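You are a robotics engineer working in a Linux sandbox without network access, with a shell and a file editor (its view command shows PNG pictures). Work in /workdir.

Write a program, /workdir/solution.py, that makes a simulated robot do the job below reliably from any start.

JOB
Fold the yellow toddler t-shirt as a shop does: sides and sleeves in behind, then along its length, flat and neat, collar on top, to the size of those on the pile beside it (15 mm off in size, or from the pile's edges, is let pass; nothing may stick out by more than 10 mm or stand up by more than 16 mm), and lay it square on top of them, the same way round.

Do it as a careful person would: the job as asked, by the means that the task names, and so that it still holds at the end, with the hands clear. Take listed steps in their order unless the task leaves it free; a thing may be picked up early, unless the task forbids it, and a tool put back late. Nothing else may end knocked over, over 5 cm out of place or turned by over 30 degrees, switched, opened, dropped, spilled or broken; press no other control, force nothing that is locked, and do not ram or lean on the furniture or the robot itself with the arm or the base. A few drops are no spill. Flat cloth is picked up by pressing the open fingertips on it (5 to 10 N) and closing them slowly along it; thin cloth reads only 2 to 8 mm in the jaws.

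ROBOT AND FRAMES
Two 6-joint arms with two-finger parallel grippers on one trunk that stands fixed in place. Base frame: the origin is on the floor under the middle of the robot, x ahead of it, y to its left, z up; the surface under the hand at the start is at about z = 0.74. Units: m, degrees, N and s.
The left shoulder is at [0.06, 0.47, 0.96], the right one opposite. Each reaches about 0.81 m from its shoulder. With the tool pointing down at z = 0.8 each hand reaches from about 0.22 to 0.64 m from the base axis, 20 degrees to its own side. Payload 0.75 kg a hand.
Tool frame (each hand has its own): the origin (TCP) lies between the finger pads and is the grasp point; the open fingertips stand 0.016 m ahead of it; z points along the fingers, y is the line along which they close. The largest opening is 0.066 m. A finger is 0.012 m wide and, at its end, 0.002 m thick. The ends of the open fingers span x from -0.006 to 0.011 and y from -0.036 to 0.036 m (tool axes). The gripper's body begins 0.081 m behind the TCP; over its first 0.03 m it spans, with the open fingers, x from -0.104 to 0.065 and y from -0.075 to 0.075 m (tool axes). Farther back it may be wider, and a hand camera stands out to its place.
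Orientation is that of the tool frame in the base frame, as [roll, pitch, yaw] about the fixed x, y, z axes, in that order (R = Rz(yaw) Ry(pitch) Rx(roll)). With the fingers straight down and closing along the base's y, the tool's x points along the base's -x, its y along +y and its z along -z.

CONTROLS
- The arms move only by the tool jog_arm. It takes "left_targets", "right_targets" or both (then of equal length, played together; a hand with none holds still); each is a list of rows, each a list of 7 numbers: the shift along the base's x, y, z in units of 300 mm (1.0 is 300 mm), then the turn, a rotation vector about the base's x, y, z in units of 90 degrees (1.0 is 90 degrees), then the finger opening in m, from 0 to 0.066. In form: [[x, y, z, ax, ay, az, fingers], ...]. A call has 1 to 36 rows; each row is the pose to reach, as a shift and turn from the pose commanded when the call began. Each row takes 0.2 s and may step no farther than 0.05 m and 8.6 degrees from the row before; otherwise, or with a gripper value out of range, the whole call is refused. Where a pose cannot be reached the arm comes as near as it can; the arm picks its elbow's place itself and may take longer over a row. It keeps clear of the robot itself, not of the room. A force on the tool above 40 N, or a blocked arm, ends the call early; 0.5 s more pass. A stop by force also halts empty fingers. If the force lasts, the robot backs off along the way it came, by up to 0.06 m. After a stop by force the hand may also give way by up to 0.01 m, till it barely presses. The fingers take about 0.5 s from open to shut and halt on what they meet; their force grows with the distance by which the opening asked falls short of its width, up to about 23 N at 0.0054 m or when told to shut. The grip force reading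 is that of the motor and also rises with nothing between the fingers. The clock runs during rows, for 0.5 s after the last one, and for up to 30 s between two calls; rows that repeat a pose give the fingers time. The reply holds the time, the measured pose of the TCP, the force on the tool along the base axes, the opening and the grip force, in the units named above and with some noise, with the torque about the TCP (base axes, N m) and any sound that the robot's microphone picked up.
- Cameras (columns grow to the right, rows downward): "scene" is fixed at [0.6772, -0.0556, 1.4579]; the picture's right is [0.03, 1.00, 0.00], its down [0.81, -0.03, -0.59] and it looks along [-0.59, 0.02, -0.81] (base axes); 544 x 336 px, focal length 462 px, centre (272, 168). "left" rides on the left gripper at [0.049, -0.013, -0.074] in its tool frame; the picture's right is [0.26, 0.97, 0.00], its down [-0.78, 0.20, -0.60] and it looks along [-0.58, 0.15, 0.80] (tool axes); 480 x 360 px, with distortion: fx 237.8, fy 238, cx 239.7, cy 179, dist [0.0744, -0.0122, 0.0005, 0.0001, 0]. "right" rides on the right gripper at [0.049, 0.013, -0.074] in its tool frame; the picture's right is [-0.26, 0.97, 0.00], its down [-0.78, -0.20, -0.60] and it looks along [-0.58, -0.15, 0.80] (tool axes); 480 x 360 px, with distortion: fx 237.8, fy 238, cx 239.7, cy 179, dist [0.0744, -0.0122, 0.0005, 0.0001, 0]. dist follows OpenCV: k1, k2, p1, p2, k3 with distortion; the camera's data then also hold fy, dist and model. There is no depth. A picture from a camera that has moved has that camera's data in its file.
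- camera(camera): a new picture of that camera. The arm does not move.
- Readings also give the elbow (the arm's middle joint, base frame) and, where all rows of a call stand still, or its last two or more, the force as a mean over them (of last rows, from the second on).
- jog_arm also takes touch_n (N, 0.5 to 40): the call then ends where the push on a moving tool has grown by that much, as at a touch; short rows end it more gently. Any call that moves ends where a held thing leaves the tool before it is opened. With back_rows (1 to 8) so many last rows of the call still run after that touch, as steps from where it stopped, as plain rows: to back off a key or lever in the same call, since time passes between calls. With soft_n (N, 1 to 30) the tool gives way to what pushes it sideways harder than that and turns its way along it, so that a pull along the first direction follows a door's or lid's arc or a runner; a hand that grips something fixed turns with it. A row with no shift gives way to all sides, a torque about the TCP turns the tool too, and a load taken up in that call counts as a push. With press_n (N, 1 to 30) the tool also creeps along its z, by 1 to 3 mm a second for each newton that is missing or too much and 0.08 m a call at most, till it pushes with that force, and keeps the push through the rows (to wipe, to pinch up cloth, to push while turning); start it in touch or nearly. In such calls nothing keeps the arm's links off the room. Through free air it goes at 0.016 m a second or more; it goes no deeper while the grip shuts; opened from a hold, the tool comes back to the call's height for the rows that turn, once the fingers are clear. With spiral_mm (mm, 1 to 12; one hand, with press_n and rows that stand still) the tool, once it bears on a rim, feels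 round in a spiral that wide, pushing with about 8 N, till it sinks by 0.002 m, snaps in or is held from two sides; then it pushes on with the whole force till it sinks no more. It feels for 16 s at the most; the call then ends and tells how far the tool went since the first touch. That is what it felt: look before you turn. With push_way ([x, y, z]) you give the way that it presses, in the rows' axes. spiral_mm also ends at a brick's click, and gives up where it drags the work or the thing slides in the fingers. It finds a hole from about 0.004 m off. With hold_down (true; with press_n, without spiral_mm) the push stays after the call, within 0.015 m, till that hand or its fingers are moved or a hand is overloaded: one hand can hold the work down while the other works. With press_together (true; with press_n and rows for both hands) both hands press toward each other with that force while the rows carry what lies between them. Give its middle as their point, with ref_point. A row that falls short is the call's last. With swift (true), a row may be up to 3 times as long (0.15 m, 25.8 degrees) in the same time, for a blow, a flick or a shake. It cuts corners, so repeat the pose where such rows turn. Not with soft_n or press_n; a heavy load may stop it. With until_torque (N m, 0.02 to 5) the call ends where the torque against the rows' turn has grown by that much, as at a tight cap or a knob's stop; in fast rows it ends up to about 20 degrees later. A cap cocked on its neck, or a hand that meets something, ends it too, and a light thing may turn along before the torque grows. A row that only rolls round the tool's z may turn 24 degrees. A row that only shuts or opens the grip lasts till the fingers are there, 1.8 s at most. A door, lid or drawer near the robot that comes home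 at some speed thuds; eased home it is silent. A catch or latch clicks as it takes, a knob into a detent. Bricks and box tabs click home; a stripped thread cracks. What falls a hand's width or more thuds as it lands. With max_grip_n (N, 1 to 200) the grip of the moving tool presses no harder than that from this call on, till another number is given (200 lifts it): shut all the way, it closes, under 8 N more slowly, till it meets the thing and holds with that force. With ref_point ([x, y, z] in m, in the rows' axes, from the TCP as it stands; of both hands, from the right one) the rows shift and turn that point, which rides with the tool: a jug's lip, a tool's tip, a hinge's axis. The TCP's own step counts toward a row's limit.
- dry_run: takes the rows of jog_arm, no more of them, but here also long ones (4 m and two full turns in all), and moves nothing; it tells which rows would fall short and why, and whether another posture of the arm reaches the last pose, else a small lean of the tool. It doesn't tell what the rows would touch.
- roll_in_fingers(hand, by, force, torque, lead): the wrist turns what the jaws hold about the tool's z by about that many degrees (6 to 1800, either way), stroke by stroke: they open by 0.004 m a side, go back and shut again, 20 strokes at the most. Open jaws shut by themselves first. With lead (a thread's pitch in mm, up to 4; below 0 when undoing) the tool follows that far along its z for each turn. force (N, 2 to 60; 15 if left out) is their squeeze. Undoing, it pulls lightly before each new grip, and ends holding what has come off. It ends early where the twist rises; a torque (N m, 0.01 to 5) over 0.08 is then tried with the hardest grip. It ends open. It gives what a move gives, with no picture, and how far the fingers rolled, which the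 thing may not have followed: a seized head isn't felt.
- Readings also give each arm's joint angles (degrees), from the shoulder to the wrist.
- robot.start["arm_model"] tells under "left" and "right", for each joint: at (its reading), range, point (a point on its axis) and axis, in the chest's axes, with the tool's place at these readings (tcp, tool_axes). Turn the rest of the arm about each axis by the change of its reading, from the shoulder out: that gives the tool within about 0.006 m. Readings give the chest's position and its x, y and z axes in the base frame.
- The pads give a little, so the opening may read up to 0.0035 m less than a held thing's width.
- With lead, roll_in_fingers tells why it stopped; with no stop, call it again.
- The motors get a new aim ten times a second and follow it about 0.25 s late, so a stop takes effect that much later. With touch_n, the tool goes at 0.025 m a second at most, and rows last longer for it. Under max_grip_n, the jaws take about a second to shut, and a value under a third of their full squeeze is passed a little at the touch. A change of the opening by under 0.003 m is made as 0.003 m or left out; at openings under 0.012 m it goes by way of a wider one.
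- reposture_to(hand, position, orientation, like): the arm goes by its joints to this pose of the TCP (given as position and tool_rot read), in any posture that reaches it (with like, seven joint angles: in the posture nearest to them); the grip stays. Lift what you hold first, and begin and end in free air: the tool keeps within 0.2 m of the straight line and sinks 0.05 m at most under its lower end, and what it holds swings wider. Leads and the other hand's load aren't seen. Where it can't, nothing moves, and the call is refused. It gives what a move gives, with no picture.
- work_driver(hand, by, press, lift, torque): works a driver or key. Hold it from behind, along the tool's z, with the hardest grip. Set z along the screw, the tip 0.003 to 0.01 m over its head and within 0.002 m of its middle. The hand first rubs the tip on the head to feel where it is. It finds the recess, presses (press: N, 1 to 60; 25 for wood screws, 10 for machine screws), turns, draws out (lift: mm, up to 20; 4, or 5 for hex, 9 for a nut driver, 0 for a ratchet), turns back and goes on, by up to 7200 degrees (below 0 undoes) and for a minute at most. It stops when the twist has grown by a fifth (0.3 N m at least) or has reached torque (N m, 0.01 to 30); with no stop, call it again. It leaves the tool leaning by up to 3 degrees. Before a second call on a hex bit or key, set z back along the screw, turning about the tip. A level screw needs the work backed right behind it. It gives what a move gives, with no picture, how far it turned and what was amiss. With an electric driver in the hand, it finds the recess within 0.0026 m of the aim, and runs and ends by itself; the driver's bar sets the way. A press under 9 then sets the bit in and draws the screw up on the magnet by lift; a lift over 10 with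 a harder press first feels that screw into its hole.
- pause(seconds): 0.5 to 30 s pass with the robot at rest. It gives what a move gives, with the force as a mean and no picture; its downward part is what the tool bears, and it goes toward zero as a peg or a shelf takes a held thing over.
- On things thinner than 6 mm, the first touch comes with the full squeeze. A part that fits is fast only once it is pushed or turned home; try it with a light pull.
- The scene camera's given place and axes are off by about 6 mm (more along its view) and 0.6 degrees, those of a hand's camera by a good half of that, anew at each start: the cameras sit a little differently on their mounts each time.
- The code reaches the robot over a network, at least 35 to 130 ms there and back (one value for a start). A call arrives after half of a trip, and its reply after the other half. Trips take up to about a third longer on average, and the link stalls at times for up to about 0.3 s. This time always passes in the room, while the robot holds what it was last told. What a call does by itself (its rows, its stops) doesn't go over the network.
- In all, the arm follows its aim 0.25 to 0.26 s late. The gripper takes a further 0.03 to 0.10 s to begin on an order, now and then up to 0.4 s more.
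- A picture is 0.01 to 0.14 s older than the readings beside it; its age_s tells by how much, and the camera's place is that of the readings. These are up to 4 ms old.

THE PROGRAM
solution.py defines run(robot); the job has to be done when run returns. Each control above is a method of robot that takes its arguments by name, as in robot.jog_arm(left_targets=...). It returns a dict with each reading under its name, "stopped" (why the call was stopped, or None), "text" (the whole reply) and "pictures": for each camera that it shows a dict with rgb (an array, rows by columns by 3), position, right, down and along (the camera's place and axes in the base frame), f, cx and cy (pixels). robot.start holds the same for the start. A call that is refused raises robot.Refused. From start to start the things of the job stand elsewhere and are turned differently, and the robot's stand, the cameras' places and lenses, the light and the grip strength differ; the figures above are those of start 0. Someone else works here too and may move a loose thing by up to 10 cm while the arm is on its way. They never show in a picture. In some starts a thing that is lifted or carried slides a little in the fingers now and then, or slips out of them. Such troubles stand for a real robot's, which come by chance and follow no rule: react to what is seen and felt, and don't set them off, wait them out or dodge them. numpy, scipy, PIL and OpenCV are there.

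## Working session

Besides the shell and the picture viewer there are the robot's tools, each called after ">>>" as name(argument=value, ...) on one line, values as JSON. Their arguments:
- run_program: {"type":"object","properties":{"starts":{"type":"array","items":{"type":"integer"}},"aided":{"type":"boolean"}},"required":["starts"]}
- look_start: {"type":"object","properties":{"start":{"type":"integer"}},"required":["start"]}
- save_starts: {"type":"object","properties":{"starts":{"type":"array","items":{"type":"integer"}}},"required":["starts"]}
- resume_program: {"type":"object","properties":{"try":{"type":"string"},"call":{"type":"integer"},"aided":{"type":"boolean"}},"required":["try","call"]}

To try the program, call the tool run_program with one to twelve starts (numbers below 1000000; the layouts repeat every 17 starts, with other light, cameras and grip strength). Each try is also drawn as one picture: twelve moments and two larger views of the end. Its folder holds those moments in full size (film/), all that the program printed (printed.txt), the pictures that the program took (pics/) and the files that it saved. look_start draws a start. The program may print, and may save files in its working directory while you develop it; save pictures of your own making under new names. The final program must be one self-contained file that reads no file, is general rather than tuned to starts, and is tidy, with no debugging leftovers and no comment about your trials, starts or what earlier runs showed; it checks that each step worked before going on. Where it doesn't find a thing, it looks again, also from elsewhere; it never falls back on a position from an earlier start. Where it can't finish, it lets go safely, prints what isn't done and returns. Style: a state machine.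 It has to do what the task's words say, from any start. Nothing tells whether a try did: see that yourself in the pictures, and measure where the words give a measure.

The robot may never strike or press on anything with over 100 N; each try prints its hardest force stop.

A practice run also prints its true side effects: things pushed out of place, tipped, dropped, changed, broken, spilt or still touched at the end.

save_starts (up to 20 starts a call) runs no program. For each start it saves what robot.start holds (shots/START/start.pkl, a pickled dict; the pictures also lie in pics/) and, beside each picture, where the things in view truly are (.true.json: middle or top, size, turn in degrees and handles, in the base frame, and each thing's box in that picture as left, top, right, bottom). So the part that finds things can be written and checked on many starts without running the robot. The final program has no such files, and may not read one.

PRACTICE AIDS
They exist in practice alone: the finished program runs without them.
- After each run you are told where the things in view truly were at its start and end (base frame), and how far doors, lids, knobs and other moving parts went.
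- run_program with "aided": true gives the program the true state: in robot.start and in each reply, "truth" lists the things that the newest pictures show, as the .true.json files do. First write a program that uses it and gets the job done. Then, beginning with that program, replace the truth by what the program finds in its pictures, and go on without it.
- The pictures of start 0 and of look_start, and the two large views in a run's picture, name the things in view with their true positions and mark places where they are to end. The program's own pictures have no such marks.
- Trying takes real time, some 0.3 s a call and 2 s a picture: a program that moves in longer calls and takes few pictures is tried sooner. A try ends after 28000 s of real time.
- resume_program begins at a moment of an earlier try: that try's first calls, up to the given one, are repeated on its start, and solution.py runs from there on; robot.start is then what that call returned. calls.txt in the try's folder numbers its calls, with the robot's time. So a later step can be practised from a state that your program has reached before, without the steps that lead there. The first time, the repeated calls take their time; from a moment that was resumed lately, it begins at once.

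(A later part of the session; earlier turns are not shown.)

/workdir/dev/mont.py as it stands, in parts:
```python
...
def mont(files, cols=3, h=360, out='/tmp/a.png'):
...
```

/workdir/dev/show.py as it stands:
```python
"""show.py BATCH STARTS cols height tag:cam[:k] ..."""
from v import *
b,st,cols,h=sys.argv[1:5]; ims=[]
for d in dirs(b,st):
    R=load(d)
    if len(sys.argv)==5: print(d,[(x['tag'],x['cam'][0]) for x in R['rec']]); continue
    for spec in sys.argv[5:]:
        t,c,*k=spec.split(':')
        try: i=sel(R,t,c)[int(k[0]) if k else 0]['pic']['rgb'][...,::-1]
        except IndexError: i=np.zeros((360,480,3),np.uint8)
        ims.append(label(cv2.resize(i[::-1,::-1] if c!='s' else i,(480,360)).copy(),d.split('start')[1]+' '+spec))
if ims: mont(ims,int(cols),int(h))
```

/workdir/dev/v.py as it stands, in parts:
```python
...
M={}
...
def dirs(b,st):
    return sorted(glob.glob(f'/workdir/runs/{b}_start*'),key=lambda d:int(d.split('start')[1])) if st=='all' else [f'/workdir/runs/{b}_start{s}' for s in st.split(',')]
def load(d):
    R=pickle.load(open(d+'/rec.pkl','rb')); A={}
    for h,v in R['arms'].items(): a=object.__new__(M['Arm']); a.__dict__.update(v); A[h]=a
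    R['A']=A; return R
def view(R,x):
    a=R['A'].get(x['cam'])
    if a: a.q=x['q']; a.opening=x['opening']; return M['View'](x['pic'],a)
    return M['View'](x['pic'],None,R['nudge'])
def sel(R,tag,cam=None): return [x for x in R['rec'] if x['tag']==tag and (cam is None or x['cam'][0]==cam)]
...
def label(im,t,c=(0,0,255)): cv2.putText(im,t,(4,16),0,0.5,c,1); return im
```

View /tmp/a.png

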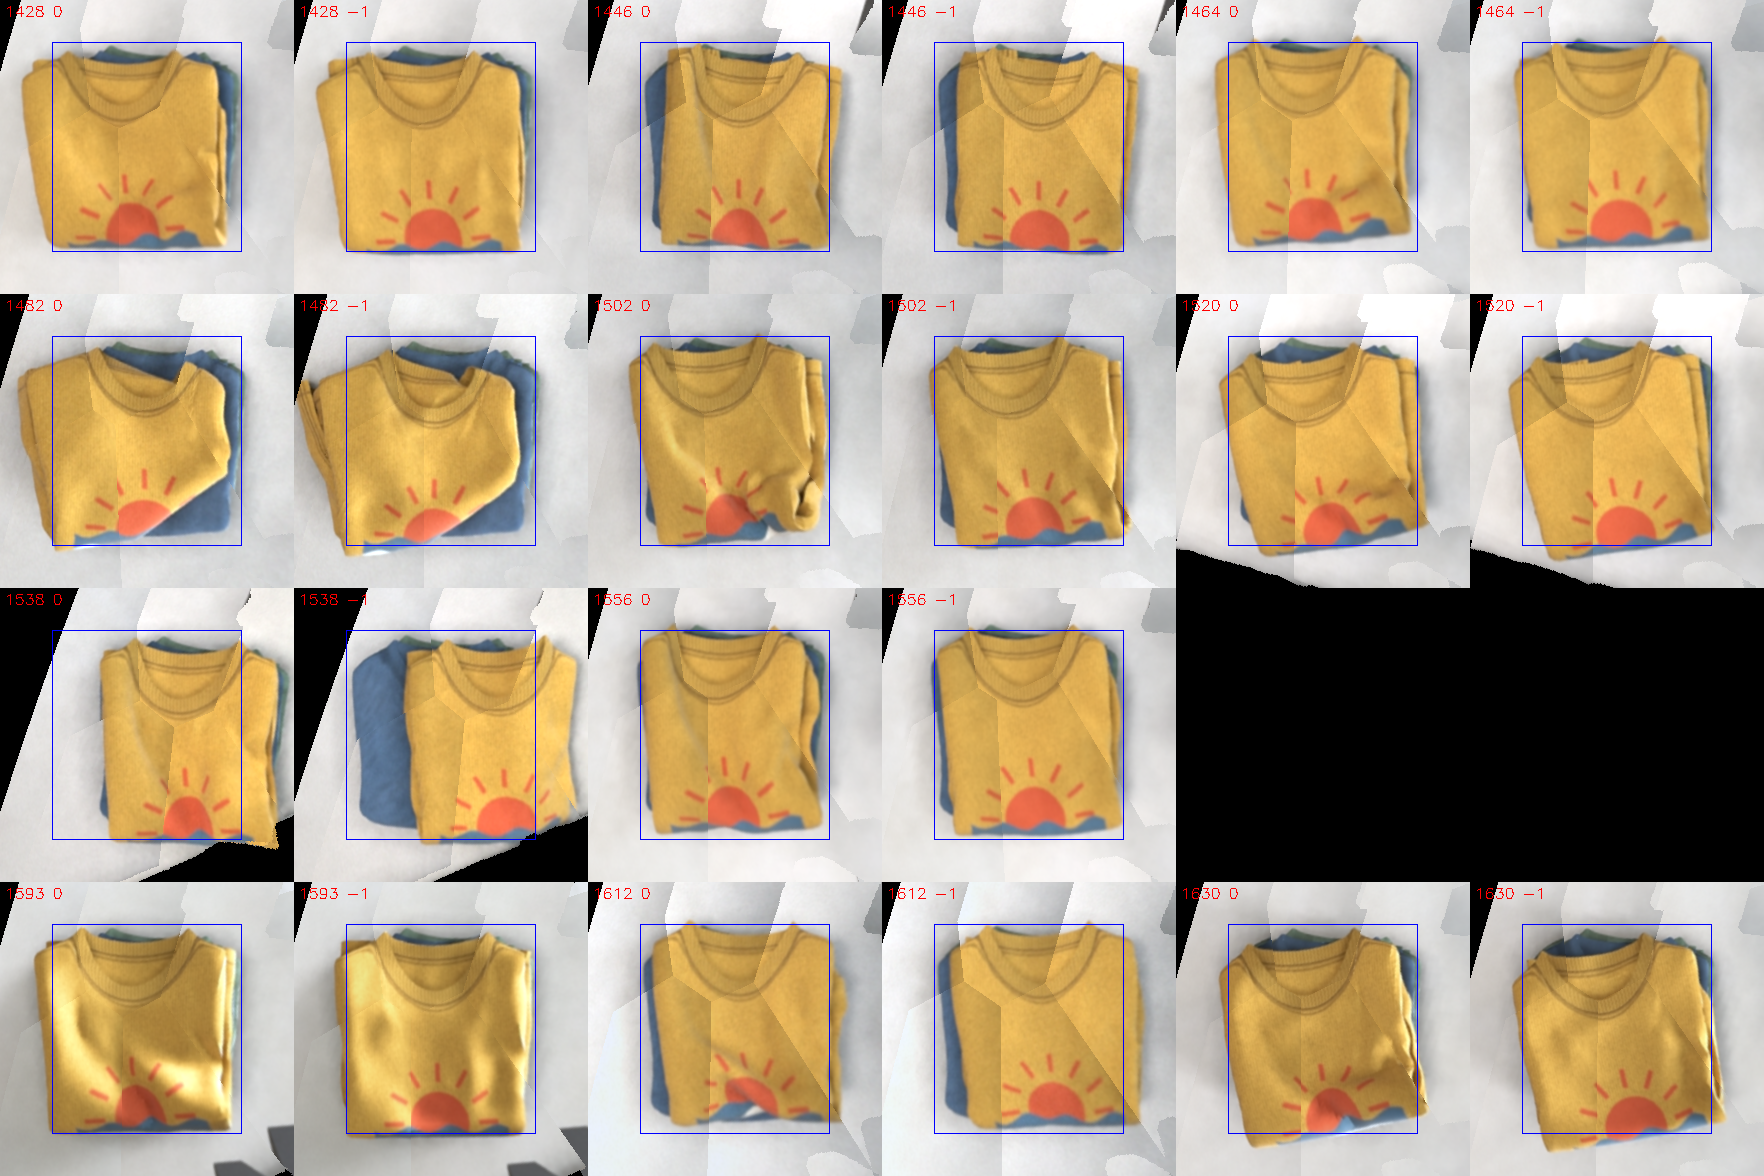

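```bash
cd /workdir/dev; python3 show.py 017 all 4 330 turn_over:r; grep -n "nudge" exp6.py exp5.py | head -20
```

```text
exp6.py:263:        return "nudge"
exp6.py:264:    def nudge(s):
exp6.py:268:        g.go(at(u, v, 0.055), hold=1, learn=1, step=0.045, turn=8, tag="nudge hover")
exp6.py:269:        g.go(at(u, v, z), at(u, v, z), at(u, v + d, z, turn), step=0.02, n=2, tag="nudge"); s.steer("nudge")
exp6.py:270:        g.go(at(u, v + d, z, turn), at(u, v + d, 0.05, turn), step=0.025, tag="up"); s.snap(["right"]); s.result(f"nudged", s.T)
exp5.py:241:        return "nudge"
exp5.py:242:    def nudge(s):
exp5.py:244:        for du, dv, turn in c["nudges"]:
exp5.py:245:            g.go(at(0, 0, 0.055), hold=1, learn=1, step=0.045, turn=8, tag="nudge hover")
exp5.py:246:            g.go(at(0, 0, z), at(0, 0, z), at(du, dv, z, turn), at(du, dv, z, turn), at(du, dv, 0.05, turn), step=0.02, n=2, tag="nudge"); s.snap(["right"]); s.result(f"nudged {mm([du, dv])} {turn}", s.T)
```

View /tmp/a.png

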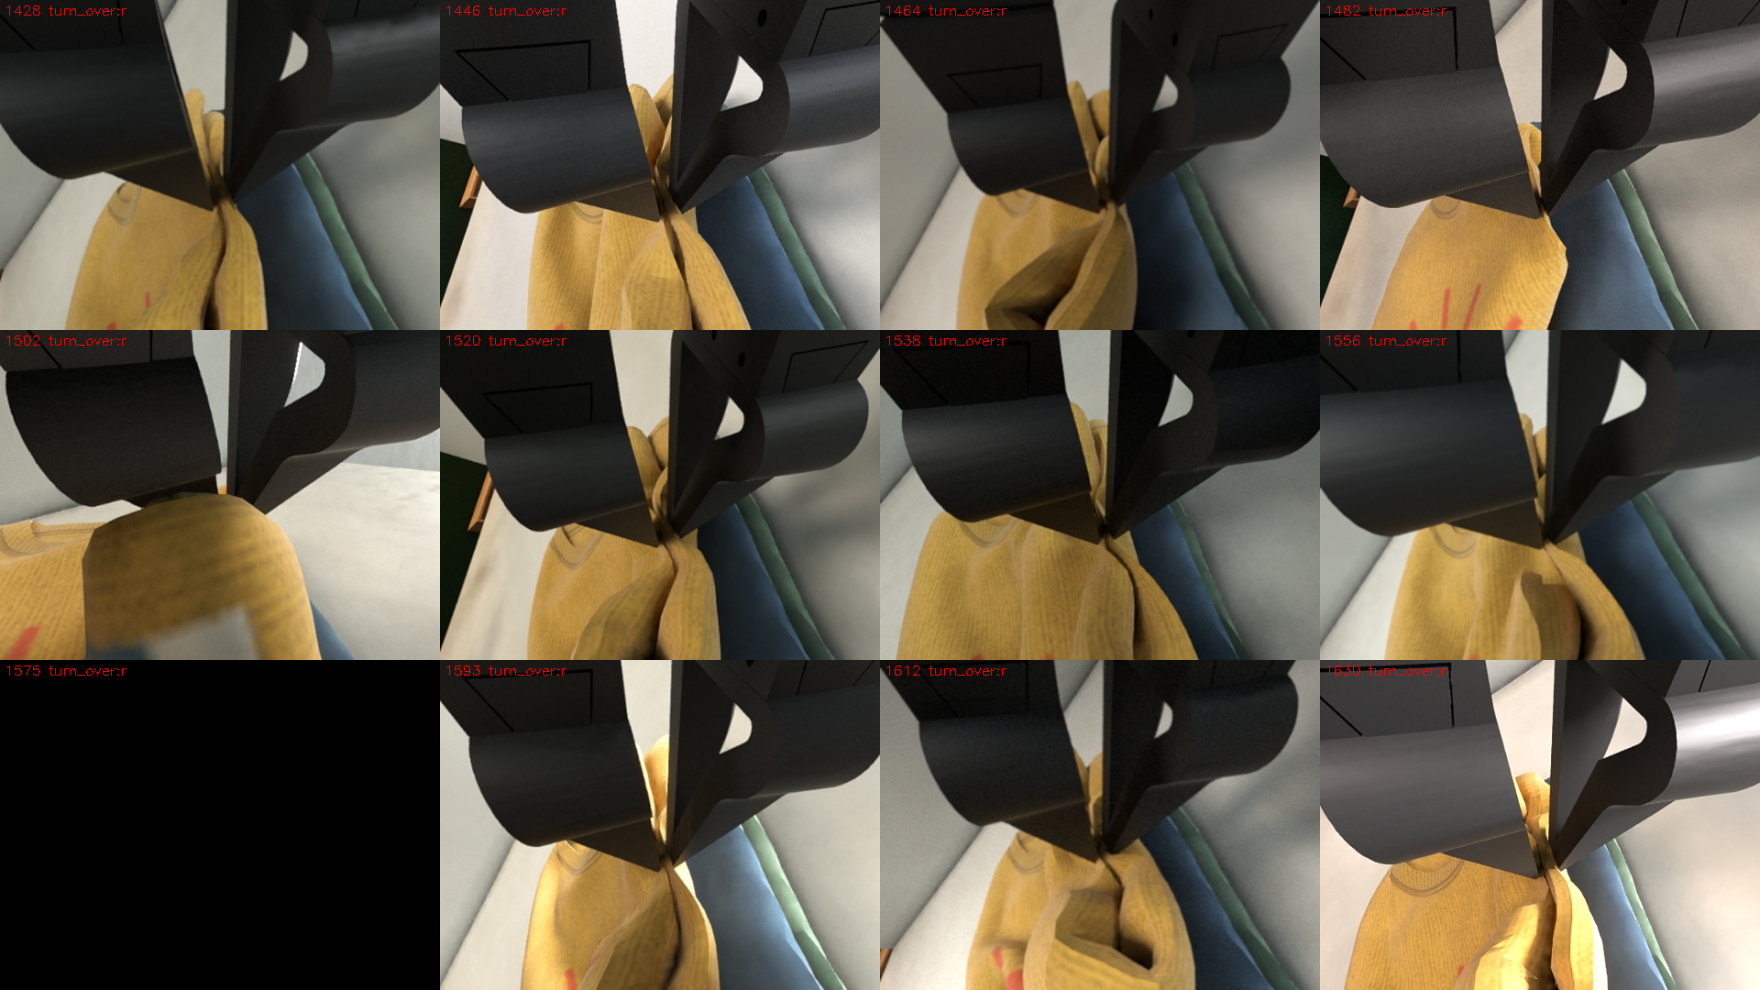

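```bash
cd /workdir/runs; grep -vE "^\[.*(look|survey|locate|find)" 017_start1575/log.txt | grep -E "==|FIT|NEAR|PINCH|row|IK|stage|fold" | cut -c1-260 | head -90
```

```text
== survey
    FIT cover 1.24 smooth True 0.95 at [ 0.282 -0.077] 2.1 top 8 c [204, 1, 2] box [[304, 233, 3], [-3, 151, 3], [0, -150, 2], [307, -228, 3]] neck [384, 3, 2] own [[0, -150, 2], [-3, 151, 3], [304, 233, 3], [307, -228, 3]]
== measure_pile
== stage
[22 stage.hover] t=24.3 
[23 stage] t=28.4 
== locate
    FIT cover 0.96 smooth True 1.00 at [0.247 0.003] -5.0 top 9 c [204, 1, 2] box [[-3, 148, 1], [10, -149, -16], [306, -228, 3], [302, 230, 2]] neck [384, 3, 2] own [[10, -149, -16], [-3, 148, 1], [302, 230, 2], [306, -228, 3]]
== stage
[30 stage.hover] t=35.4 
[31 stage] t=39.0 
== locate
    FIT cover 1.12 smooth True 1.00 at [ 0.282 -0.008] 0.5 top 8 c [202, 1, 2] box [[303, 230, 2], [-3, 150, 2], [0, -151, 2], [306, -224, 2]] neck [381, 0, 2] own [[0, -151, 2], [-3, 150, 2], [303, 230, 2], [306, -224, 2]]
== stage
== fold_hem
[38 fold_hem] t=44.4 
[39 fold_hem.aim.hover] t=46.4 
    NEAR left [3, -1] -0.0 86/86
[41 fold_hem.pinch] t=48.5 
[42 fold_hem.pinch] t=51.5 
    PINCH [('left', 0.0022, [-6, 0, -1])]
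[43 fold_hem.swing] t=54.6 
[44 fold_hem] t=55.8 
[45 fold_hem.let_go] t=62.2 
[46 fold_hem.let_go] t=64.1 
== fold_sleeve
[47 fold_sleeve.aim.hover] t=66.8 
    NEAR left [-6, -18] 10.1 60/62
[49 fold_sleeve.pinch] t=69.0 
[50 fold_sleeve.pinch] t=72.1 
    PINCH [('left', 0.0024, [-5, 0, -2])]
[51 fold_sleeve.swing] t=76.3 
[52 fold_sleeve.let_go] t=82.2 
[53 fold_sleeve.let_go] t=84.0 
== check_side
    FIT side left folds [76, 82] 431/630 out 29 [444, 444, 444, 447, 450] at [ 0.276 -0.006] 1.1 top 27 c [206, -29, 4] box [[373, 83, 11], [3, 78, 10], [0, -149, 2], [307, -230, 2]] neck [382, 1, 2] own [[0, -149, 2], [16, 22, 13], [300, -44, 20], [307, -230,
== fold_hem
[59 fold_hem.aim.hover] t=90.4 
    NEAR left [0, 0] 0.0 0/1
[61 fold_hem.pinch] t=92.5 
[62 fold_hem.pinch] t=95.5 
    PINCH [('left', 0.0, [-2, -2, -1])]
[63 fold_hem] t=96.7 
[64 fold_hem.hover] t=97.8 
[65 fold_hem.pinch] t=99.6 
[66 fold_hem.pinch] t=101.6 stopped in row 7 (left hand): the force on the tool passed its limit at 40 N (the readings are from after the stop); the commanded pose is now the measured one
    PINCH [('left', 0.0151, [0, 0, 0])]
[67 fold_hem] t=102.9 
[68 fold_hem.hover] t=103.9 
[69 fold_hem.pinch] t=105.8 
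[70 fold_hem.pinch] t=108.8 
    PINCH [('left', 0.0, [0, -5, 1])]
[71 fold_hem] t=110.1 
[72 fold_hem.hover] t=111.1 
== locate
    FIT cover 0.58 smooth False 0.40 at [0.284 0.017] -28.5 top 27 c [197, 52, 4] box [[287, 232, 11], [-32, 45, 10], [78, -154, 2], [384, -73, 2]] neck [336, 165, 2] own [[78, -154, 2], [8, 3, 13], [287, 86, 20], [384, -73, 2]]
== stage
[79 stage.hover] t=118.5 
[80 stage] t=122.8 
== locate
    FIT cover 0.57 smooth False 0.40 at [0.283 0.015] -28.1 top 26 c [197, 53, 4] box [[289, 232, 11], [-31, 44, 10], [82, -152, 2], [384, -73, 2]] neck [337, 165, 2] own [[82, -152, 2], [9, 4, 13], [287, 86, 20], [384, -73, 2]]
== stage
[87 stage.hover] t=129.7 
[88 stage] t=134.0 
== locate
    FIT cover 0.55 smooth False 0.40 at [0.282 0.012] -27.6 top 26 c [197, 54, 4] box [[290, 233, 11], [-31, 48, 10], [79, -149, 2], [383, -73, 2]] neck [338, 165, 2] own [[79, -149, 2], [9, 7, 13], [288, 87, 20], [383, -73, 2]]
== stage
[95 stage.hover] t=141.0 
[96 stage] t=145.0 
== locate
    FIT cover 0.57 smooth False 0.39 at [0.282 0.012] -27.6 top 26 c [197, 55, 4] box [[290, 233, 11], [-31, 48, 10], [79, -148, 2], [383, -73, 2]] neck [338, 166, 2] own [[79, -148, 2], [9, 7, 13], [288, 87, 20], [383, -73, 2]]
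== stage
[103 stage.hover] t=152.2 
[104 stage] t=156.3 
== locate
    FIT cover 0.56 smooth False 0.39 at [0.282 0.013] -27.7 top 26 c [198, 54, 4] box [[290, 233, 11], [-30, 47, 10], [80, -149, 2], [383, -73, 2]] neck [338, 165, 2] own [[80, -149, 2], [9, 6, 13], [288, 87, 20], [383, -73, 2]]
== stage
[111 stage.hover] t=163.2 
[112 stage] t=167.3 
== locate
    FIT cover 0.56 smooth False 0.40 at [0.284 0.017] -28.5 top 26 c [197, 52, 4] box [[287, 232, 11], [-31, 42, 10], [82, -153, 2], [384, -73, 2]] neck [336, 165, 2] own [[82, -153, 2], [10, 2, 13], [287, 86, 20], [384, -73, 2]]
== stage
[119 stage.hover] t=174.2 
[120 stage] t=178.4 
== locate
    FIT cover 0.55 smooth False 0.39 at [0.282 0.013] -27.8 top 26 c [197, 54, 4] box [[290, 233, 11], [-31, 47, 10], [80, -149, 2], [383, -73, 2]] neck [338, 165, 2] own [[80, -149, 2], [9, 6, 13], [288, 87, 20], [383, -73, 2]]
== stage
UNDONE ['the sides are not folded in', 'the shirt is not folded along its length', 'the shirt is not on the pile']
```

View /workdir/runs/017_start1575/film.png

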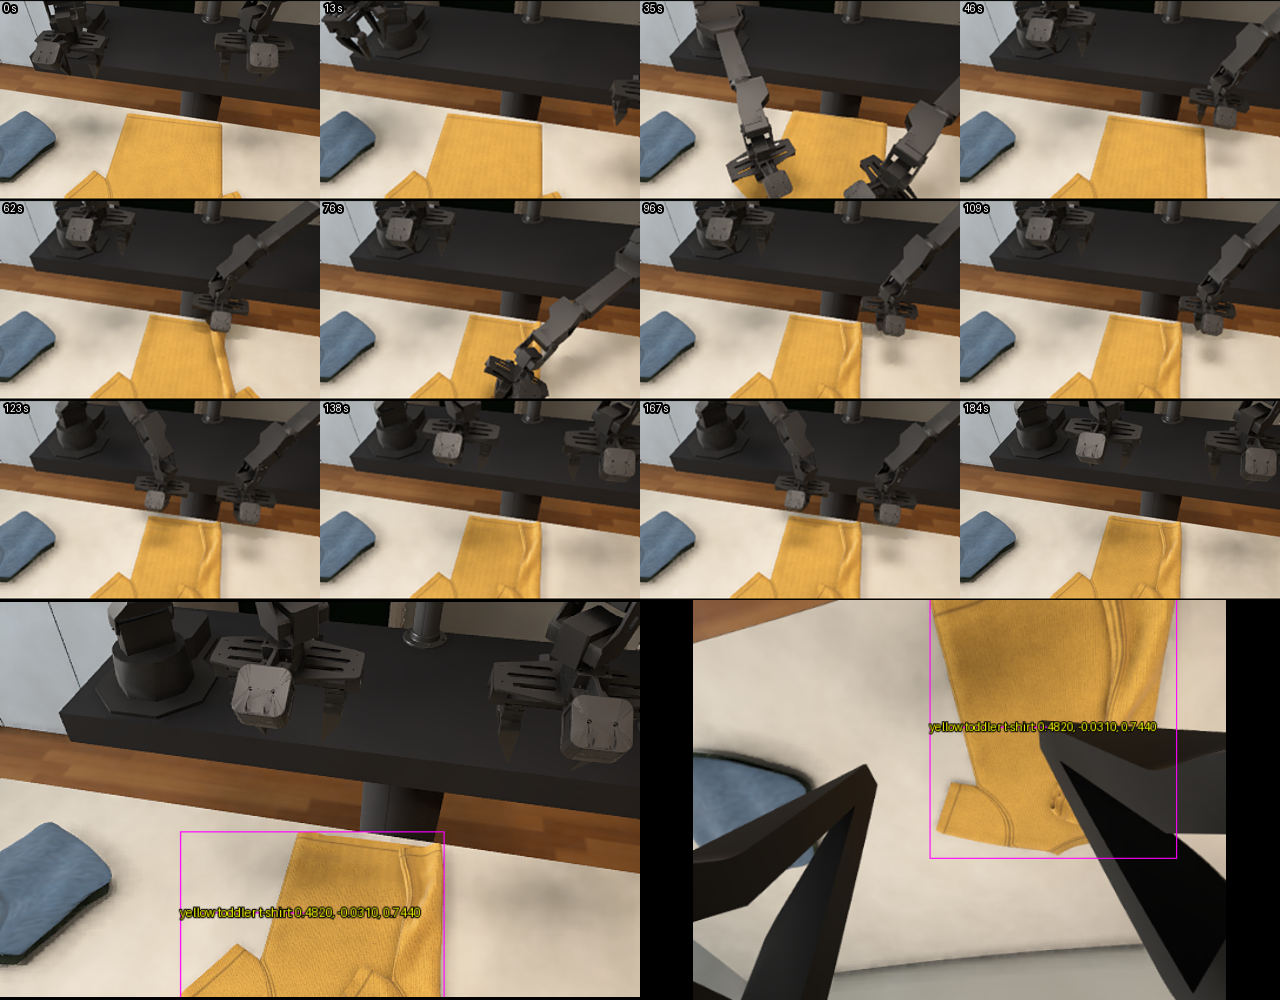

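```bash
cd /workdir/dev; cat > /tmp/m.py <<'E'
import sys; sys.path.insert(0,'/workdir/dev')
from v import *
R=load('/workdir/runs/017_start1575'); ims=[]
for x in sel(R,'check_side')[:3]:
    V=view(R,x); im=np.ascontiguousarray(x['pic']['rgb'][...,::-1]); ims.append(im.copy())
    m=im.copy(); m[V.yellow]=(0,0,255); ims.append(m)
    lab,n=M['ndi'].label(V.yellow)
    for k in range(1,n+1): print(k,(lab==k).sum(),np.median(V.rgb[lab==k],0).round(2))
mont(ims[0::2]+ims[1::2],3,360)
E
python3 /tmp/m.py
```

```text
1 15815 [1.05 0.82 0.4 ]
1 24965 [1.06 0.86 0.44]
2 7564 [0.53 0.33 0.17]
3 446 [0.48 0.31 0.15]
4 2081 [0.54 0.33 0.16]
5 2483 [0.66 0.41 0.21]
6 238 [0.64 0.48 0.33]
1 3290 [0.72 0.52 0.35]
2 19553 [1.05 0.83 0.41]
3 3463 [1.04 0.83 0.43]
4 292 [0.89 0.73 0.45]
```

View /tmp/a.png

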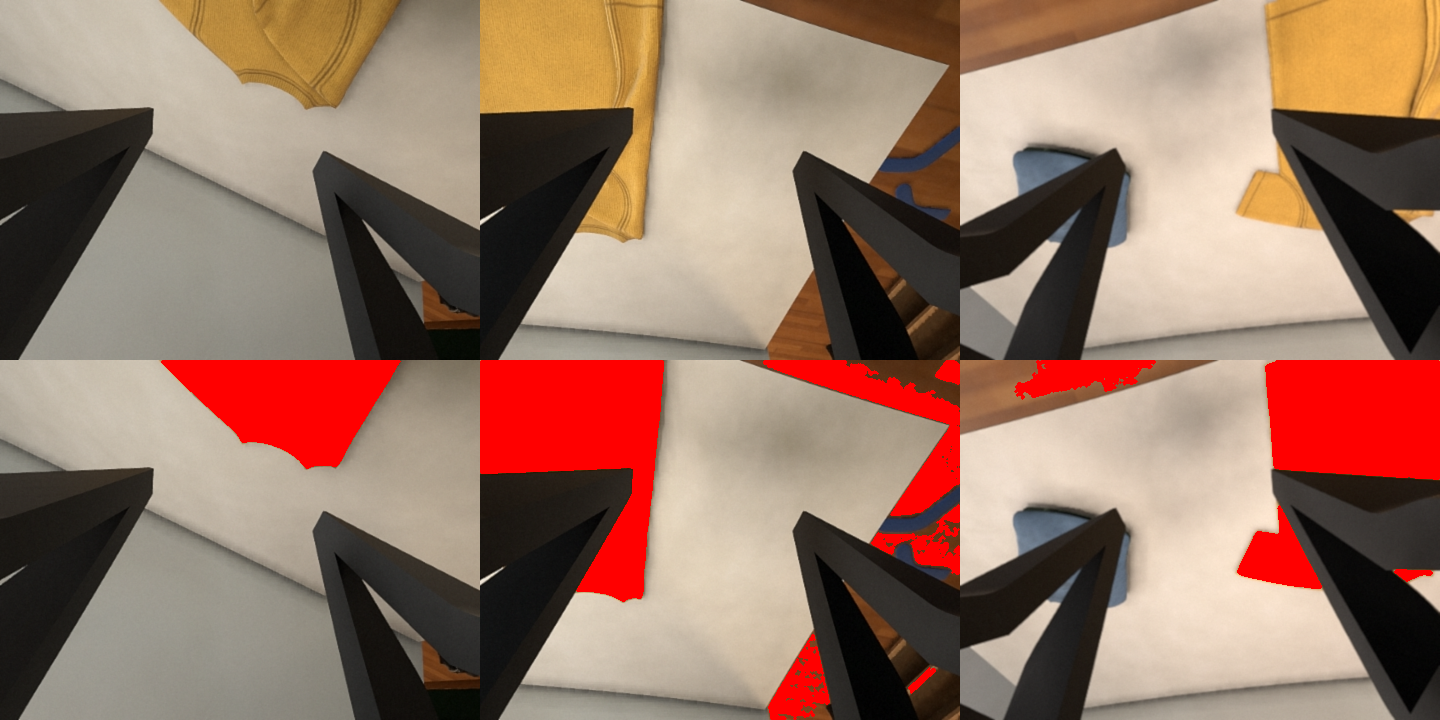

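```bash
cd /workdir/dev; cat > /tmp/m.py <<'E'
import sys; sys.path.insert(0,'/workdir/dev')
from v import *
rows=[]; px=[[],[]]
def pics():
    for d in dirs('017','all'):
        R=load(d)
        for x in R['rec'][::2]: yield d,x['tag'],x['pic']
    for b in ('016','015'):
      for d in dirs(b,'all'):
        for x in [x for x in pickle.load(open(d+'/rec.pkl','rb')) if 'pic' in x][::3]: yield d,'old',x['pic']
for d,tag,pic in pics():
    V=M['View'](pic); lab,n=M['ndi'].label(V.yellow)
    for k in range(1,n+1):
        p=V.rgb[lab==k]; r,g,b=np.median(p,0); rows.append((len(p),r,g/r,(g-b)/r,d[-4:],tag))
        px[int(g/r>0.7 and (g-b)/r>0.33)].append(p[::50])
pickle.dump((rows,px),open('/tmp/cs.pkl','wb'))
im=np.full((500,1500,3),255,np.uint8)
for n,r,gr,gb,_,_ in rows:
    c=(0,0,255) if n>3000 else (255,0,0)
    cv2.circle(im,(int((gr-0.55)*1400),int(500-(gb-0.2)*1200)),1,c,-1); cv2.circle(im,(500+int((gr-0.55)*1400),int(500-(r-0.4)*450)),1,c,-1)
for k,c in ((1,(0,0,255)),(0,(255,0,0))):
    p=np.concatenate(px[k]); p=p[::1+len(p)//30000]
    for r,g,b in p: im[np.clip(int(500-(r-0.4)*450),0,499),np.clip(1000+int((g/r-0.55)*1400),0,1499)]=c
    print(k,np.percentile(p[:,1]/p[:,0],[0.1,1,5,50,95,99]).round(2),np.percentile(p[:,0],[0.1,1,5,50,95,99]).round(2),np.percentile((p[:,1]-p[:,2])/p[:,0],[0.1,1,5,50,95,99]).round(2))
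for o in (0,500,1000):
    for t in (0.6,0.65,0.7,0.75,0.8,0.85): cv2.line(im,(o+int((t-.55)*1400),490),(o+int((t-.55)*1400),500),0); cv2.putText(im,str(t),(o+int((t-.55)*1400)-10,485),0,0.35,0)
for t in (0.25,0.3,0.35,0.4,0.45,0.5): cv2.putText(im,str(t),(0,int(500-(t-.2)*1200)),0,0.35,0)
for t in (0.5,0.6,0.7,0.8,0.9,1,1.2): cv2.putText(im,str(t),(500,int(500-(t-.4)*450)),0,0.35,0)
cv2.imwrite('/tmp/a.png',im)
E
python3 /tmp/m.py
```

```text
1 [0.63 0.71 0.75 0.79 0.84 0.87] [0.46 0.51 0.66 0.98 1.19 1.28] [0.23 0.26 0.32 0.4  0.42 0.43]
0 [0.6  0.6  0.61 0.71 0.81 0.86] [0.45 0.45 0.47 0.64 0.97 1.22] [0.22 0.22 0.22 0.26 0.33 0.38]
```

View /tmp/a.png

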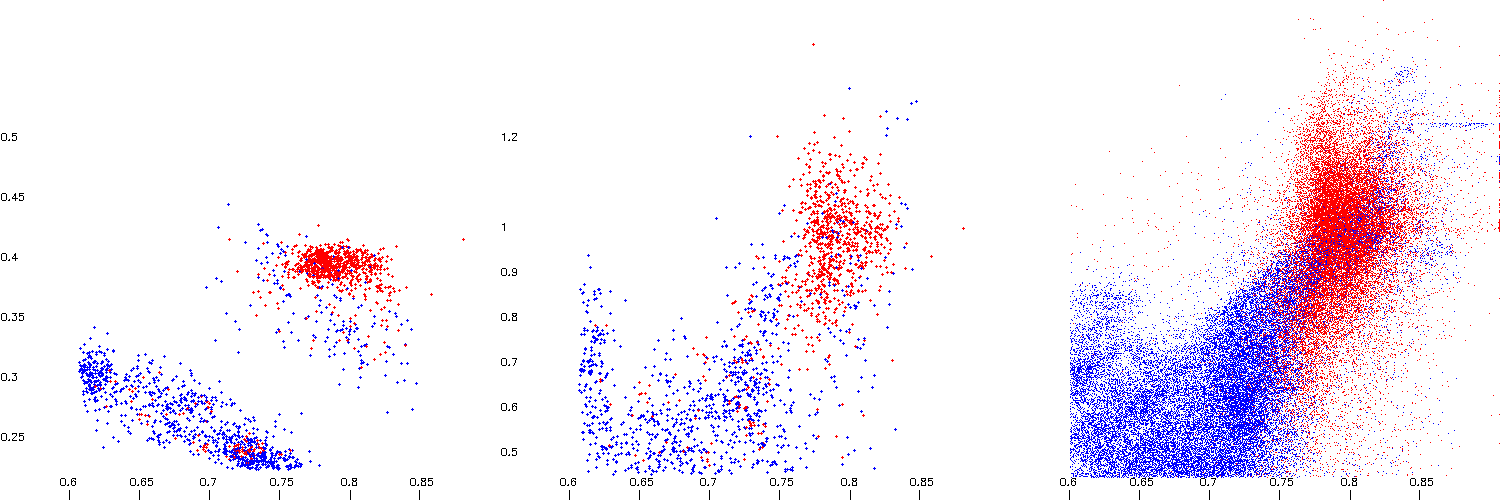

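```bash
cd /workdir/runs; sed -n 258,272p ../dev/exp6.py; for d in 016_start* 015_start*; do grep -B30 -E "RESULT nudged" $d/log.txt | grep -E "RESULT|nudge\]" | tail -3 | cut -c1-210; done | head -70; grep -A14 -m3 "== pat" 017_start1538/log.txt | cut -c1-250 | grep -v "look\|inspect" | head -40
```

```text
        g, c, at = s.g, s.c, s.on_pile; path = []; fl, fr = np.clip(s.sides[4:], -0.11, -0.075); mid = np.clip(s.sides[:4].mean(), -0.015, 0.015)
        g.go(at(-0.045, 0.066, 0.06), hold=1, learn=1, step=0.045, turn=8, tag="pat hover")
        spots = [((fl + fr) / 2 + (fl - fr) * v / 0.14 + c["pf"] + 0.033, mid + v) for v in (0.068, 0.025, -0.025, -0.068)] + [(0.036, mid + v) for v in (-0.062, 0.0, 0.062)]
        for u, v in spots: path += [at(u, v, 0.05), at(u, v, c["pz"]), at(u, v, c["pz"]), at(u, v, 0.05)]
        g.go(*path, step=0.047, tag="pat"); s.inspect("patted"); g.save("patted")
        return "nudge"
    def nudge(s):
        g, c, at = s.g, s.c, s.on_pile; z = c["nz"]; dv = -s.neck[1]
        if abs(dv) < 0.006: return "again"
        u = 0.03; v = -0.04 * np.sign(-dv); turn = math.degrees(dv / 0.185); d = dv * (u + 0.095) / 0.185
        g.go(at(u, v, 0.055), hold=1, learn=1, step=0.045, turn=8, tag="nudge hover")
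        g.go(at(u, v, z), at(u, v, z), at(u, v + d, z, turn), step=0.02, n=2, tag="nudge"); s.steer("nudge")
        g.go(at(u, v + d, z, turn), at(u, v + d, 0.05, turn), step=0.025, tag="up"); s.snap(["right"]); s.result(f"nudged", s.T)
        return "again"
    def again(s):
    RESULT patted top 29 c [-14, 7, 10] box [[78, 101, 2], [-101, 89, 3], [-97, -89, 15], [78, -85, 8]] neck [81, 16, 8] own [[80, 69, 9], [78, -35, 12], [8, 26, 9], [16, 0, 5]] blue [0.375, -0.402, 0.77] -79.0
[128 nudge] t=173.4 
    RESULT nudged top 30 c [-11, 1, 10] box [[86, 91, 4], [-95, 89, 6], [-100, -90, 14], [75, -98, 7]] neck [84, 4, 8] own [[86, 59, 9], [77, -49, 10], [13, 19, 9], [18, -7, 5]] blue [0.375, -0.402, 0.77] -79.0
    RESULT patted top 0 c [-10, 181, -29] box [[-90, 269, -29], [-92, 91, -32], [83, 92, -31], [67, 284, -37]] neck [89, 188, -38] own [[82, 147, -33], [79, 202, -36], [15, 170, -29], [10, 213, -18]] blue [0.43
[143 nudge] t=204.3 
    RESULT nudged top 0 c [-10, 181, -29] box [[-90, 269, -29], [-92, 91, -32], [83, 92, -31], [67, 284, -37]] neck [89, 188, -38] own [[82, 147, -33], [79, 202, -36], [15, 170, -29], [10, 213, -18]] blue [0.43
    RESULT patted top -4 c [-14, 171, -29] box [[-94, 261, -28], [-95, 83, -20], [77, 84, -37], [69, 264, -33]] neck [87, 170, -38] own [[79, 135, -34], [71, 190, -36], [10, 149, -31], [8, 202, -22]] blue [0.45
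[140 nudge] t=191.5 
    RESULT nudged top -4 c [-14, 171, -29] box [[-94, 261, -28], [-95, 83, -20], [77, 84, -37], [69, 264, -33]] neck [87, 170, -38] own [[79, 135, -34], [71, 190, -36], [10, 149, -31], [8, 202, -22]] blue [0.45
    RESULT patted top 30 c [-3, 8, 10] box [[-84, 100, 19], [-93, -82, 7], [67, -101, 18], [94, 104, 4]] neck [88, 1, 8] own [[96, 83, 1], [80, -31, 10], [29, 12, 11], [27, -3, 5]] blue [0.413, -0.443, 0.77] -1
[138 nudge] t=208.0 
    RESULT nudged top 30 c [-4, 6, 10] box [[-84, 100, 19], [-94, -83, 7], [82, -86, 6], [94, 103, 4]] neck [87, 0, 8] own [[95, 82, 1], [79, -32, 10], [29, 11, 11], [26, -4, 5]] blue [0.414, -0.443, 0.77] -100
    RESULT patted top 33 c [-9, 51, 7] box [[-97, 117, -21], [-26, -77, 8], [55, -94, 14], [70, 155, -34]] neck [82, 25, 2] own [[73, 147, -27], [70, 48, 2], [21, -2, 2], [6, 56, 2]] blue [0.516, -0.366, 0.77] 
[129 nudge] t=182.1 
    RESULT nudged top 33 c [-9, 50, 7] box [[-97, 117, -19], [-27, -78, 6], [53, -99, 11], [70, 155, -33]] neck [82, 23, 2] own [[73, 147, -27], [70, 47, 2], [21, -2, 2], [6, 56, 2]] blue [0.516, -0.366, 0.77] 
    RESULT patted top 31 c [-15, 14, 11] box [[-89, 103, 16], [-99, -81, 9], [67, -76, 21], [83, 106, -3]] neck [72, 15, 3] own [[83, 85, 4], [53, -32, 2], [11, 35, 11], [23, 3, 8]] blue [0.379, -0.396, 0.77] -
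[129 nudge] t=178.3 
    RESULT nudged top 31 c [-15, 12, 11] box [[-89, 103, 17], [-99, -81, 8], [66, -79, 22], [82, 105, -3]] neck [73, 14, 3] own [[83, 85, 5], [51, -31, 2], [11, 34, 11], [23, 3, 8]] blue [0.379, -0.396, 0.77] -
    RESULT patted top -6 c [-6, 181, -29] box [[75, 281, -36], [-88, 268, -24], [-90, 93, -30], [87, 98, -37]] neck [94, 186, -38] own [[81, 152, -34], [79, 202, -37], [20, 164, -29], [17, 214, -22]] blue [0.5,
[144 nudge] t=205.2 
    RESULT nudged top -6 c [-6, 181, -29] box [[75, 281, -36], [-88, 268, -24], [-90, 93, -30], [87, 98, -37]] neck [94, 186, -38] own [[81, 152, -34], [79, 202, -37], [20, 164, -29], [17, 214, -22]] blue [0.5,
    RESULT patted top 34 c [-15, 5, 10] box [[85, 111, -15], [-97, 91, 12], [-91, -94, 15], [85, -86, 7]] neck [74, 12, 7] own [[89, 99, 4], [80, -76, 2], [-9, 11, 10], [12, -13, 6]] blue [0.518, -0.357, 0.77] 
[128 nudge] t=168.7 
    RESULT nudged top 35 c [-15, 5, 10] box [[-97, 91, 13], [-92, -94, 13], [85, -86, 8], [85, 110, -15]] neck [73, 8, 7] own [[90, 99, 4], [81, -76, 4], [-8, 11, 10], [12, -13, 6]] blue [0.518, -0.358, 0.77] -
    RESULT patted top 31 c [-10, -2, 10] box [[85, 80, 8], [-97, 82, 3], [-94, -95, 18], [75, -99, 0]] neck [85, 11, 8] own [[83, 47, 10], [81, -45, 9], [24, 13, 11], [28, -1, 5]] blue [0.518, -0.366, 0.77] -71
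[132 nudge] t=191.5 
    RESULT nudged top 32 c [-11, -5, 10] box [[84, 80, -3], [-97, 82, 4], [-96, -96, 14], [75, -101, -4]] neck [84, 5, 9] own [[83, 45, 10], [80, -50, 9], [25, 8, 12], [28, -2, 5]] blue [0.518, -0.366, 0.77] -7
    RESULT nudged [0, 15] 0 top 33 c [11, 77, -6] box [[80, 188, -29], [-83, 100, -28], [-13, -62, 13], [94, 15, 11]] neck [80, 188, -29] own [[104, 117, -35], [63, -11, 25], [8, 137, -34], [30, 127, -29]] blue
[143 nudge] t=165.0 
    RESULT nudged [0, 0] 8 top 32 c [11, 77, -6] box [[80, 188, -29], [-83, 100, -29], [-13, -63, 12], [94, 15, 11]] neck [80, 188, -29] own [[104, 117, -35], [63, -10, 25], [8, 137, -34], [30, 127, -28]] blue 
    RESULT nudged [15, 0] 0 top 38 c [3, 9, 8] box [[102, 88, -23], [-78, 99, 5], [-82, -72, 29], [88, -102, 14]] neck [101, 20, 7] own [[99, 73, -17], [90, -73, 12], [17, 45, 9], [21, -25, 5]] blue None None
[156 nudge] t=198.6 
    RESULT nudged [0, -15] 0 top 36 c [3, 8, 8] box [[102, 88, -23], [-78, 99, 8], [-83, -74, 27], [88, -103, 13]] neck [102, 17, 6] own [[99, 73, -17], [90, -74, 12], [18, 43, 9], [20, -26, 5]] blue [0.504, -0
    RESULT nudged [0, 15] 0 top 44 c [1, 7, 11] box [[84, 103, -8], [-90, 75, 6], [-62, -83, 35], [108, -76, 7]] neck [94, 28, 9] own [[96, 76, 2], [103, -39, 18], [15, 48, 20], [29, -31, 6]] blue [0.337, -0.36
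[145 nudge] t=170.3 
    RESULT nudged [0, 0] 8 top 42 c [1, 7, 11] box [[83, 103, -8], [-90, 75, 6], [-63, -84, 33], [108, -76, 7]] neck [94, 29, 9] own [[96, 76, 2], [103, -39, 18], [15, 48, 20], [29, -31, 6]] blue [0.337, -0.364
    RESULT nudged [15, 0] 0 top 47 c [-5, 20, 9] box [[95, 97, -9], [-101, 88, -2], [-64, -72, 30], [84, -67, 2]] neck [89, 51, 6] own [[90, 78, 3], [83, -7, 10], [3, 42, 11], [28, -1, 6]] blue [0.518, -0.368, 
[149 nudge] t=196.6 
    RESULT nudged [0, -15] 0 top 44 c [-5, 17, 9] box [[96, 92, -3], [-100, 89, 5], [-68, -76, 25], [85, -67, 2]] neck [90, 43, 6] own [[90, 78, 3], [83, -15, 10], [5, 37, 10], [28, -2, 6]] blue [0.518, -0.368,
    RESULT nudged [0, 15] 0 top 29 c [-7, 15, 9] box [[-99, 88, 11], [-85, -81, 19], [85, -64, 19], [69, 114, -7]] neck [90, 31, 2] own [[87, 93, -2], [75, -8, 10], [12, 50, 10], [21, -18, 10]] blue [0.482, -0.
[158 nudge] t=198.3 
    RESULT nudged [0, 0] 8 top 28 c [-7, 16, 9] box [[-99, 88, 11], [-84, -82, 19], [90, -54, 22], [69, 114, -6]] neck [91, 36, 10] own [[87, 93, -2], [76, -8, 10], [10, 51, 10], [21, -17, 10]] blue [0.482, -0.
    RESULT nudged [15, 0] 0 top 39 c [-1, 17, 12] box [[-84, 103, 11], [-78, -79, 26], [88, -64, 23], [81, 116, 3]] neck [96, 30, 3] own [[89, 95, -5], [79, -28, 14], [23, 51, 10], [25, -16, 6]] blue [0.298, -0
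[153 nudge] t=177.4 
    RESULT nudged [0, -15] 0 top 37 c [-1, 15, 12] box [[-85, 101, 14], [-80, -80, 22], [94, -59, 21], [90, 107, -10]] neck [96, 27, 3] own [[89, 95, -5], [79, -28, 14], [23, 51, 10], [25, -16, 6]] blue [0.298,
    RESULT nudged [0, 15] 0 top 40 c [0, 5, 11] box [[78, 109, 5], [-86, 86, 9], [-75, -84, 22], [90, -99, 4]] neck [95, 28, 7] own [[103, 57, 13], [92, -58, 12], [16, 41, 12], [22, -29, 6]] blue [0.518, -0.368
[149 nudge] t=185.8 
    RESULT nudged [0, 0] 8 top 39 c [0, 5, 11] box [[78, 109, 5], [-86, 86, 9], [-80, -81, 30], [90, -99, 4]] neck [95, 28, 6] own [[103, 57, 13], [92, -58, 12], [16, 41, 13], [22, -29, 6]] blue [0.518, -0.368,
    RESULT nudged [15, 0] 0 top 50 c [-12, 19, 10] box [[-113, 76, -2], [-67, -80, 28], [86, -42, 25], [87, 101, -4]] neck [83, 50, 3] own [[72, 84, 4], [68, -4, 10], [-3, 50, 11], [19, -5, 6]] blue [0.512, -0.
[145 nudge] t=188.1 
    RESULT nudged [0, -15] 0 top 45 c [-13, 17, 10] box [[-112, 77, 0], [-75, -80, 30], [86, -46, 22], [89, 97, 0]] neck [83, 46, 3] own [[72, 82, 5], [68, -6, 10], [-2, 48, 11], [19, -6, 6]] blue [0.512, -0.37
    RESULT nudged [0, 15] 0 top 31 c [-8, 2, 10] box [[-93, 81, 11], [-90, -89, 16], [82, -96, 4], [85, 109, -7]] neck [92, 7, 6] own [[93, 81, 8], [84, -54, 10], [7, 36, 10], [13, -25, 5]] blue [0.48, -0.498, 
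[153 nudge] t=192.6 
    RESULT nudged [0, 0] 8 top 31 c [-8, 2, 10] box [[-93, 81, 11], [-90, -89, 15], [82, -96, 3], [85, 109, -7]] neck [92, 7, 6] own [[93, 81, 8], [84, -54, 11], [6, 37, 10], [13, -25, 5]] blue [0.48, -0.498, 0
    RESULT nudged [15, 0] 0 top 46 c [5, 25, 10] box [[85, 122, -6], [-79, 106, -5], [-68, -59, 17], [76, -70, 8]] neck [99, 37, 2] own [[108, 96, -22], [95, -45, 7], [18, 57, 12], [27, 1, 5]] blue None None
[156 nudge] t=201.9 
    RESULT nudged [0, -15] 0 top 45 c [4, 24, 10] box [[85, 120, -3], [-79, 106, -3], [-69, -61, 16], [86, -60, 18]] neck [98, 35, 1] own [[108, 96, -23], [95, -45, 7], [18, 57, 12], [27, 1, 5]] blue None None
    RESULT nudged [0, 15] 0 top 40 c [1, 5, 12] box [[109, 88, -1], [-75, 93, 12], [-77, -90, 5], [84, -76, 31]] neck [93, 3, 7] own [[107, 79, 1], [79, -46, 2], [23, 39, 11], [25, -20, 6]] blue [0.45, -0.418, 
[146 nudge] t=173.9 
    RESULT nudged [0, 0] 8 top 39 c [1, 5, 12] box [[109, 88, -1], [-75, 93, 12], [-77, -90, 5], [80, -76, 27]] neck [94, 5, 7] own [[107, 79, 1], [79, -46, 2], [24, 40, 11], [25, -19, 6]] blue [0.45, -0.418, 0
    RESULT nudged [15, 0] 0 top 26 c [-14, -1, 9] box [[-99, 86, 11], [-100, -92, 17], [76, -100, 13], [79, 99, -13]] neck [83, 9, 8] own [[82, 84, 1], [75, -57, 11], [5, 33, 9], [7, -27, 6]] blue [0.373, -0.40
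[148 nudge] t=178.7 
    RESULT nudged [0, -15] 0 top 26 c [-15, -2, 9] box [[-99, 86, 15], [-102, -93, 15], [76, -101, 13], [79, 99, -13]] neck [84, 5, 7] own [[82, 84, 1], [76, -58, 11], [5, 33, 9], [7, -28, 6]] blue [0.373, -0.4
== pat
    PATS [[-79, 67], [-76, 25], [-71, -23], [-68, -65], [69, -61], [69, 1], [69, 63]]
[145 pat.hover] t=193.3 
    r tip=[0.2891, -0.3144, 0.8405] err=[-0.0, -3.3, 0.5] rerr=[-0.3, -0.1, -0.6] F=[-0.1, -1.1, 1.4] o=0.0657 g=0.0 q=[34, 0, 134, -1, 46, 156]
[146 pat] t=196.7 stopped in row 15 (right hand): the force on the tool passed its limit at 44 N (the readings are from after the stop); the commanded pose is now the measured one
    r tip=[0.2576, -0.3909, 0.7957] err=[-100.5, -39.0, -34.3] rerr=[4.6, 7.8, 0.1] F=[-2.1, -0.3, 4.7] o=0.0651 g=0.1 q=[15, 2, 145, 9, 39, 127]
    r tip=[0.2727, -0.4824, 0.966] err=[-3.4, -1.1, -4.0] rerr=[-0.2, 0.3, 0.0] F=[0.0, 0.0, -1.4] o=0.0657 g=0.0 q=[-15, -29, 133, 11, 72, 102]
    r tip=[0.2659, -0.4211, 0.9678] err=[-3.3, -0.4, -2.2] rerr=[-0.1, 0.3, 0.2] F=[2.2, -0.2, 1.1] o=0.0657 g=0.0 q=[3, -32, 135, 10, 70, 120]
    r tip=[0.3317, -0.4222, 0.965] err=[-4.5, 0.6, -5.0] rerr=[-0.1, 1.0, 0.3] F=[-2.2, 0.2, -0.4] o=0.0657 g=0.0 q=[2, -17, 125, 10, 67, 118]
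    r tip=[0.2987, -0.3588, 0.9678] err=[-3.8, 0.3, -2.2] rerr=[-0.1, 0.4, 0.3] F=[2.4, 0.2, 1.0] o=0.0657 g=0.0 q=[18, -22, 128, 8, 65, 135]
--
== pat
    PATS [[-73, -49], [11, -72], [47, -72]]
[157 pat.hover] t=205.9 
    r tip=[0.2333, -0.416, 0.8362] err=[-4.7, -1.6, -3.8] rerr=[-0.2, 0.7, 0.1] F=[-0.1, 0.5, 1.1] o=0.0657 g=0.0 q=[10, -10, 147, 7, 51, 125]
[158 pat] t=208.9 
    r tip=[0.2801, -0.4519, 0.8259] err=[2.5, 2.8, -4.1] rerr=[0.1, -0.0, -0.2] F=[-0.2, -0.1, -2.1] o=0.0657 g=0.1 q=[0, -1, 140, 5, 50, 116]
    r tip=[0.2772, -0.4807, 0.9706] err=[1.0, 0.6, 0.6] rerr=[0.0, -0.1, 0.5] F=[0.7, 0.6, -1.5] o=0.0657 g=0.2 q=[-14, -28, 132, 11, 73, 102]
    r tip=[0.2715, -0.4204, 0.9725] err=[2.3, 0.2, 2.5] rerr=[0.3, -0.1, -0.0] F=[2.0, -1.1, 0.4] o=0.0657 g=0.1 q=[3, -31, 134, 10, 70, 120]
    r tip=[0.3365, -0.4219, 0.97] err=[0.4, 0.9, -0.0] rerr=[0.1, 0.4, 0.1] F=[-0.8, 0.9, -0.1] o=0.0657 g=0.1 q=[2, -17, 124, 10, 68, 119]
    r tip=[0.3029, -0.3594, 0.9703] err=[0.5, -0.3, 0.3] rerr=[0.0, -0.1, 0.2] F=[2.7, 1.0, 1.0] o=0.0657 g=0.1 q=[18, -22, 128, 8, 65, 135]
--
== pat
    PATS [[-53, 48], [-19, 53]]
[169 pat.hover] t=217.8 
    r tip=[0.3009, -0.3381, 0.8391] err=[-1.0, 0.2, -0.9] rerr=[0.1, 0.0, 0.0] F=[0.5, -0.2, 1.4] o=0.0657 g=0.1 q=[29, -1, 134, -1, 45, 149]
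[170 pat] t=220.0 
    r tip=[0.3363, -0.3495, 0.8234] err=[1.3, 0.6, -6.6] rerr=[-0.1, 0.0, 0.4] F=[-0.8, -1.0, -1.0] o=0.0657 g=0.0 q=[24, 6, 130, -1, 44, 144]
    r tip=[0.279, -0.4807, 0.9711] err=[2.9, 0.6, 1.1] rerr=[-0.1, -0.3, 0.5] F=[0.4, 1.0, -1.0] o=0.0657 g=0.0 q=[-14, -28, 132, 11, 72, 102]
    r tip=[0.2709, -0.4213, 0.9722] err=[1.8, -0.7, 2.2] rerr=[0.0, -0.2, 0.0] F=[1.9, -1.0, 1.9] o=0.0657 g=0.1 q=[3, -31, 134, 10, 70, 120]
    r tip=[0.3361, -0.4222, 0.9701] err=[-0.1, 0.6, 0.1] rerr=[-0.1, 0.3, 0.1] F=[-1.6, 0.3, -0.2] o=0.0657 g=0.2 q=[2, -17, 124, 10, 67, 119]
    r tip=[0.3065, -0.3582, 0.9711] err=[4.1, 0.9, 1.1] rerr=[0.3, -0.4, 0.1] F=[2.8, 0.2, 1.2] o=0.0657 g=0.2 q=[18, -22, 127, 8, 65, 135]
```

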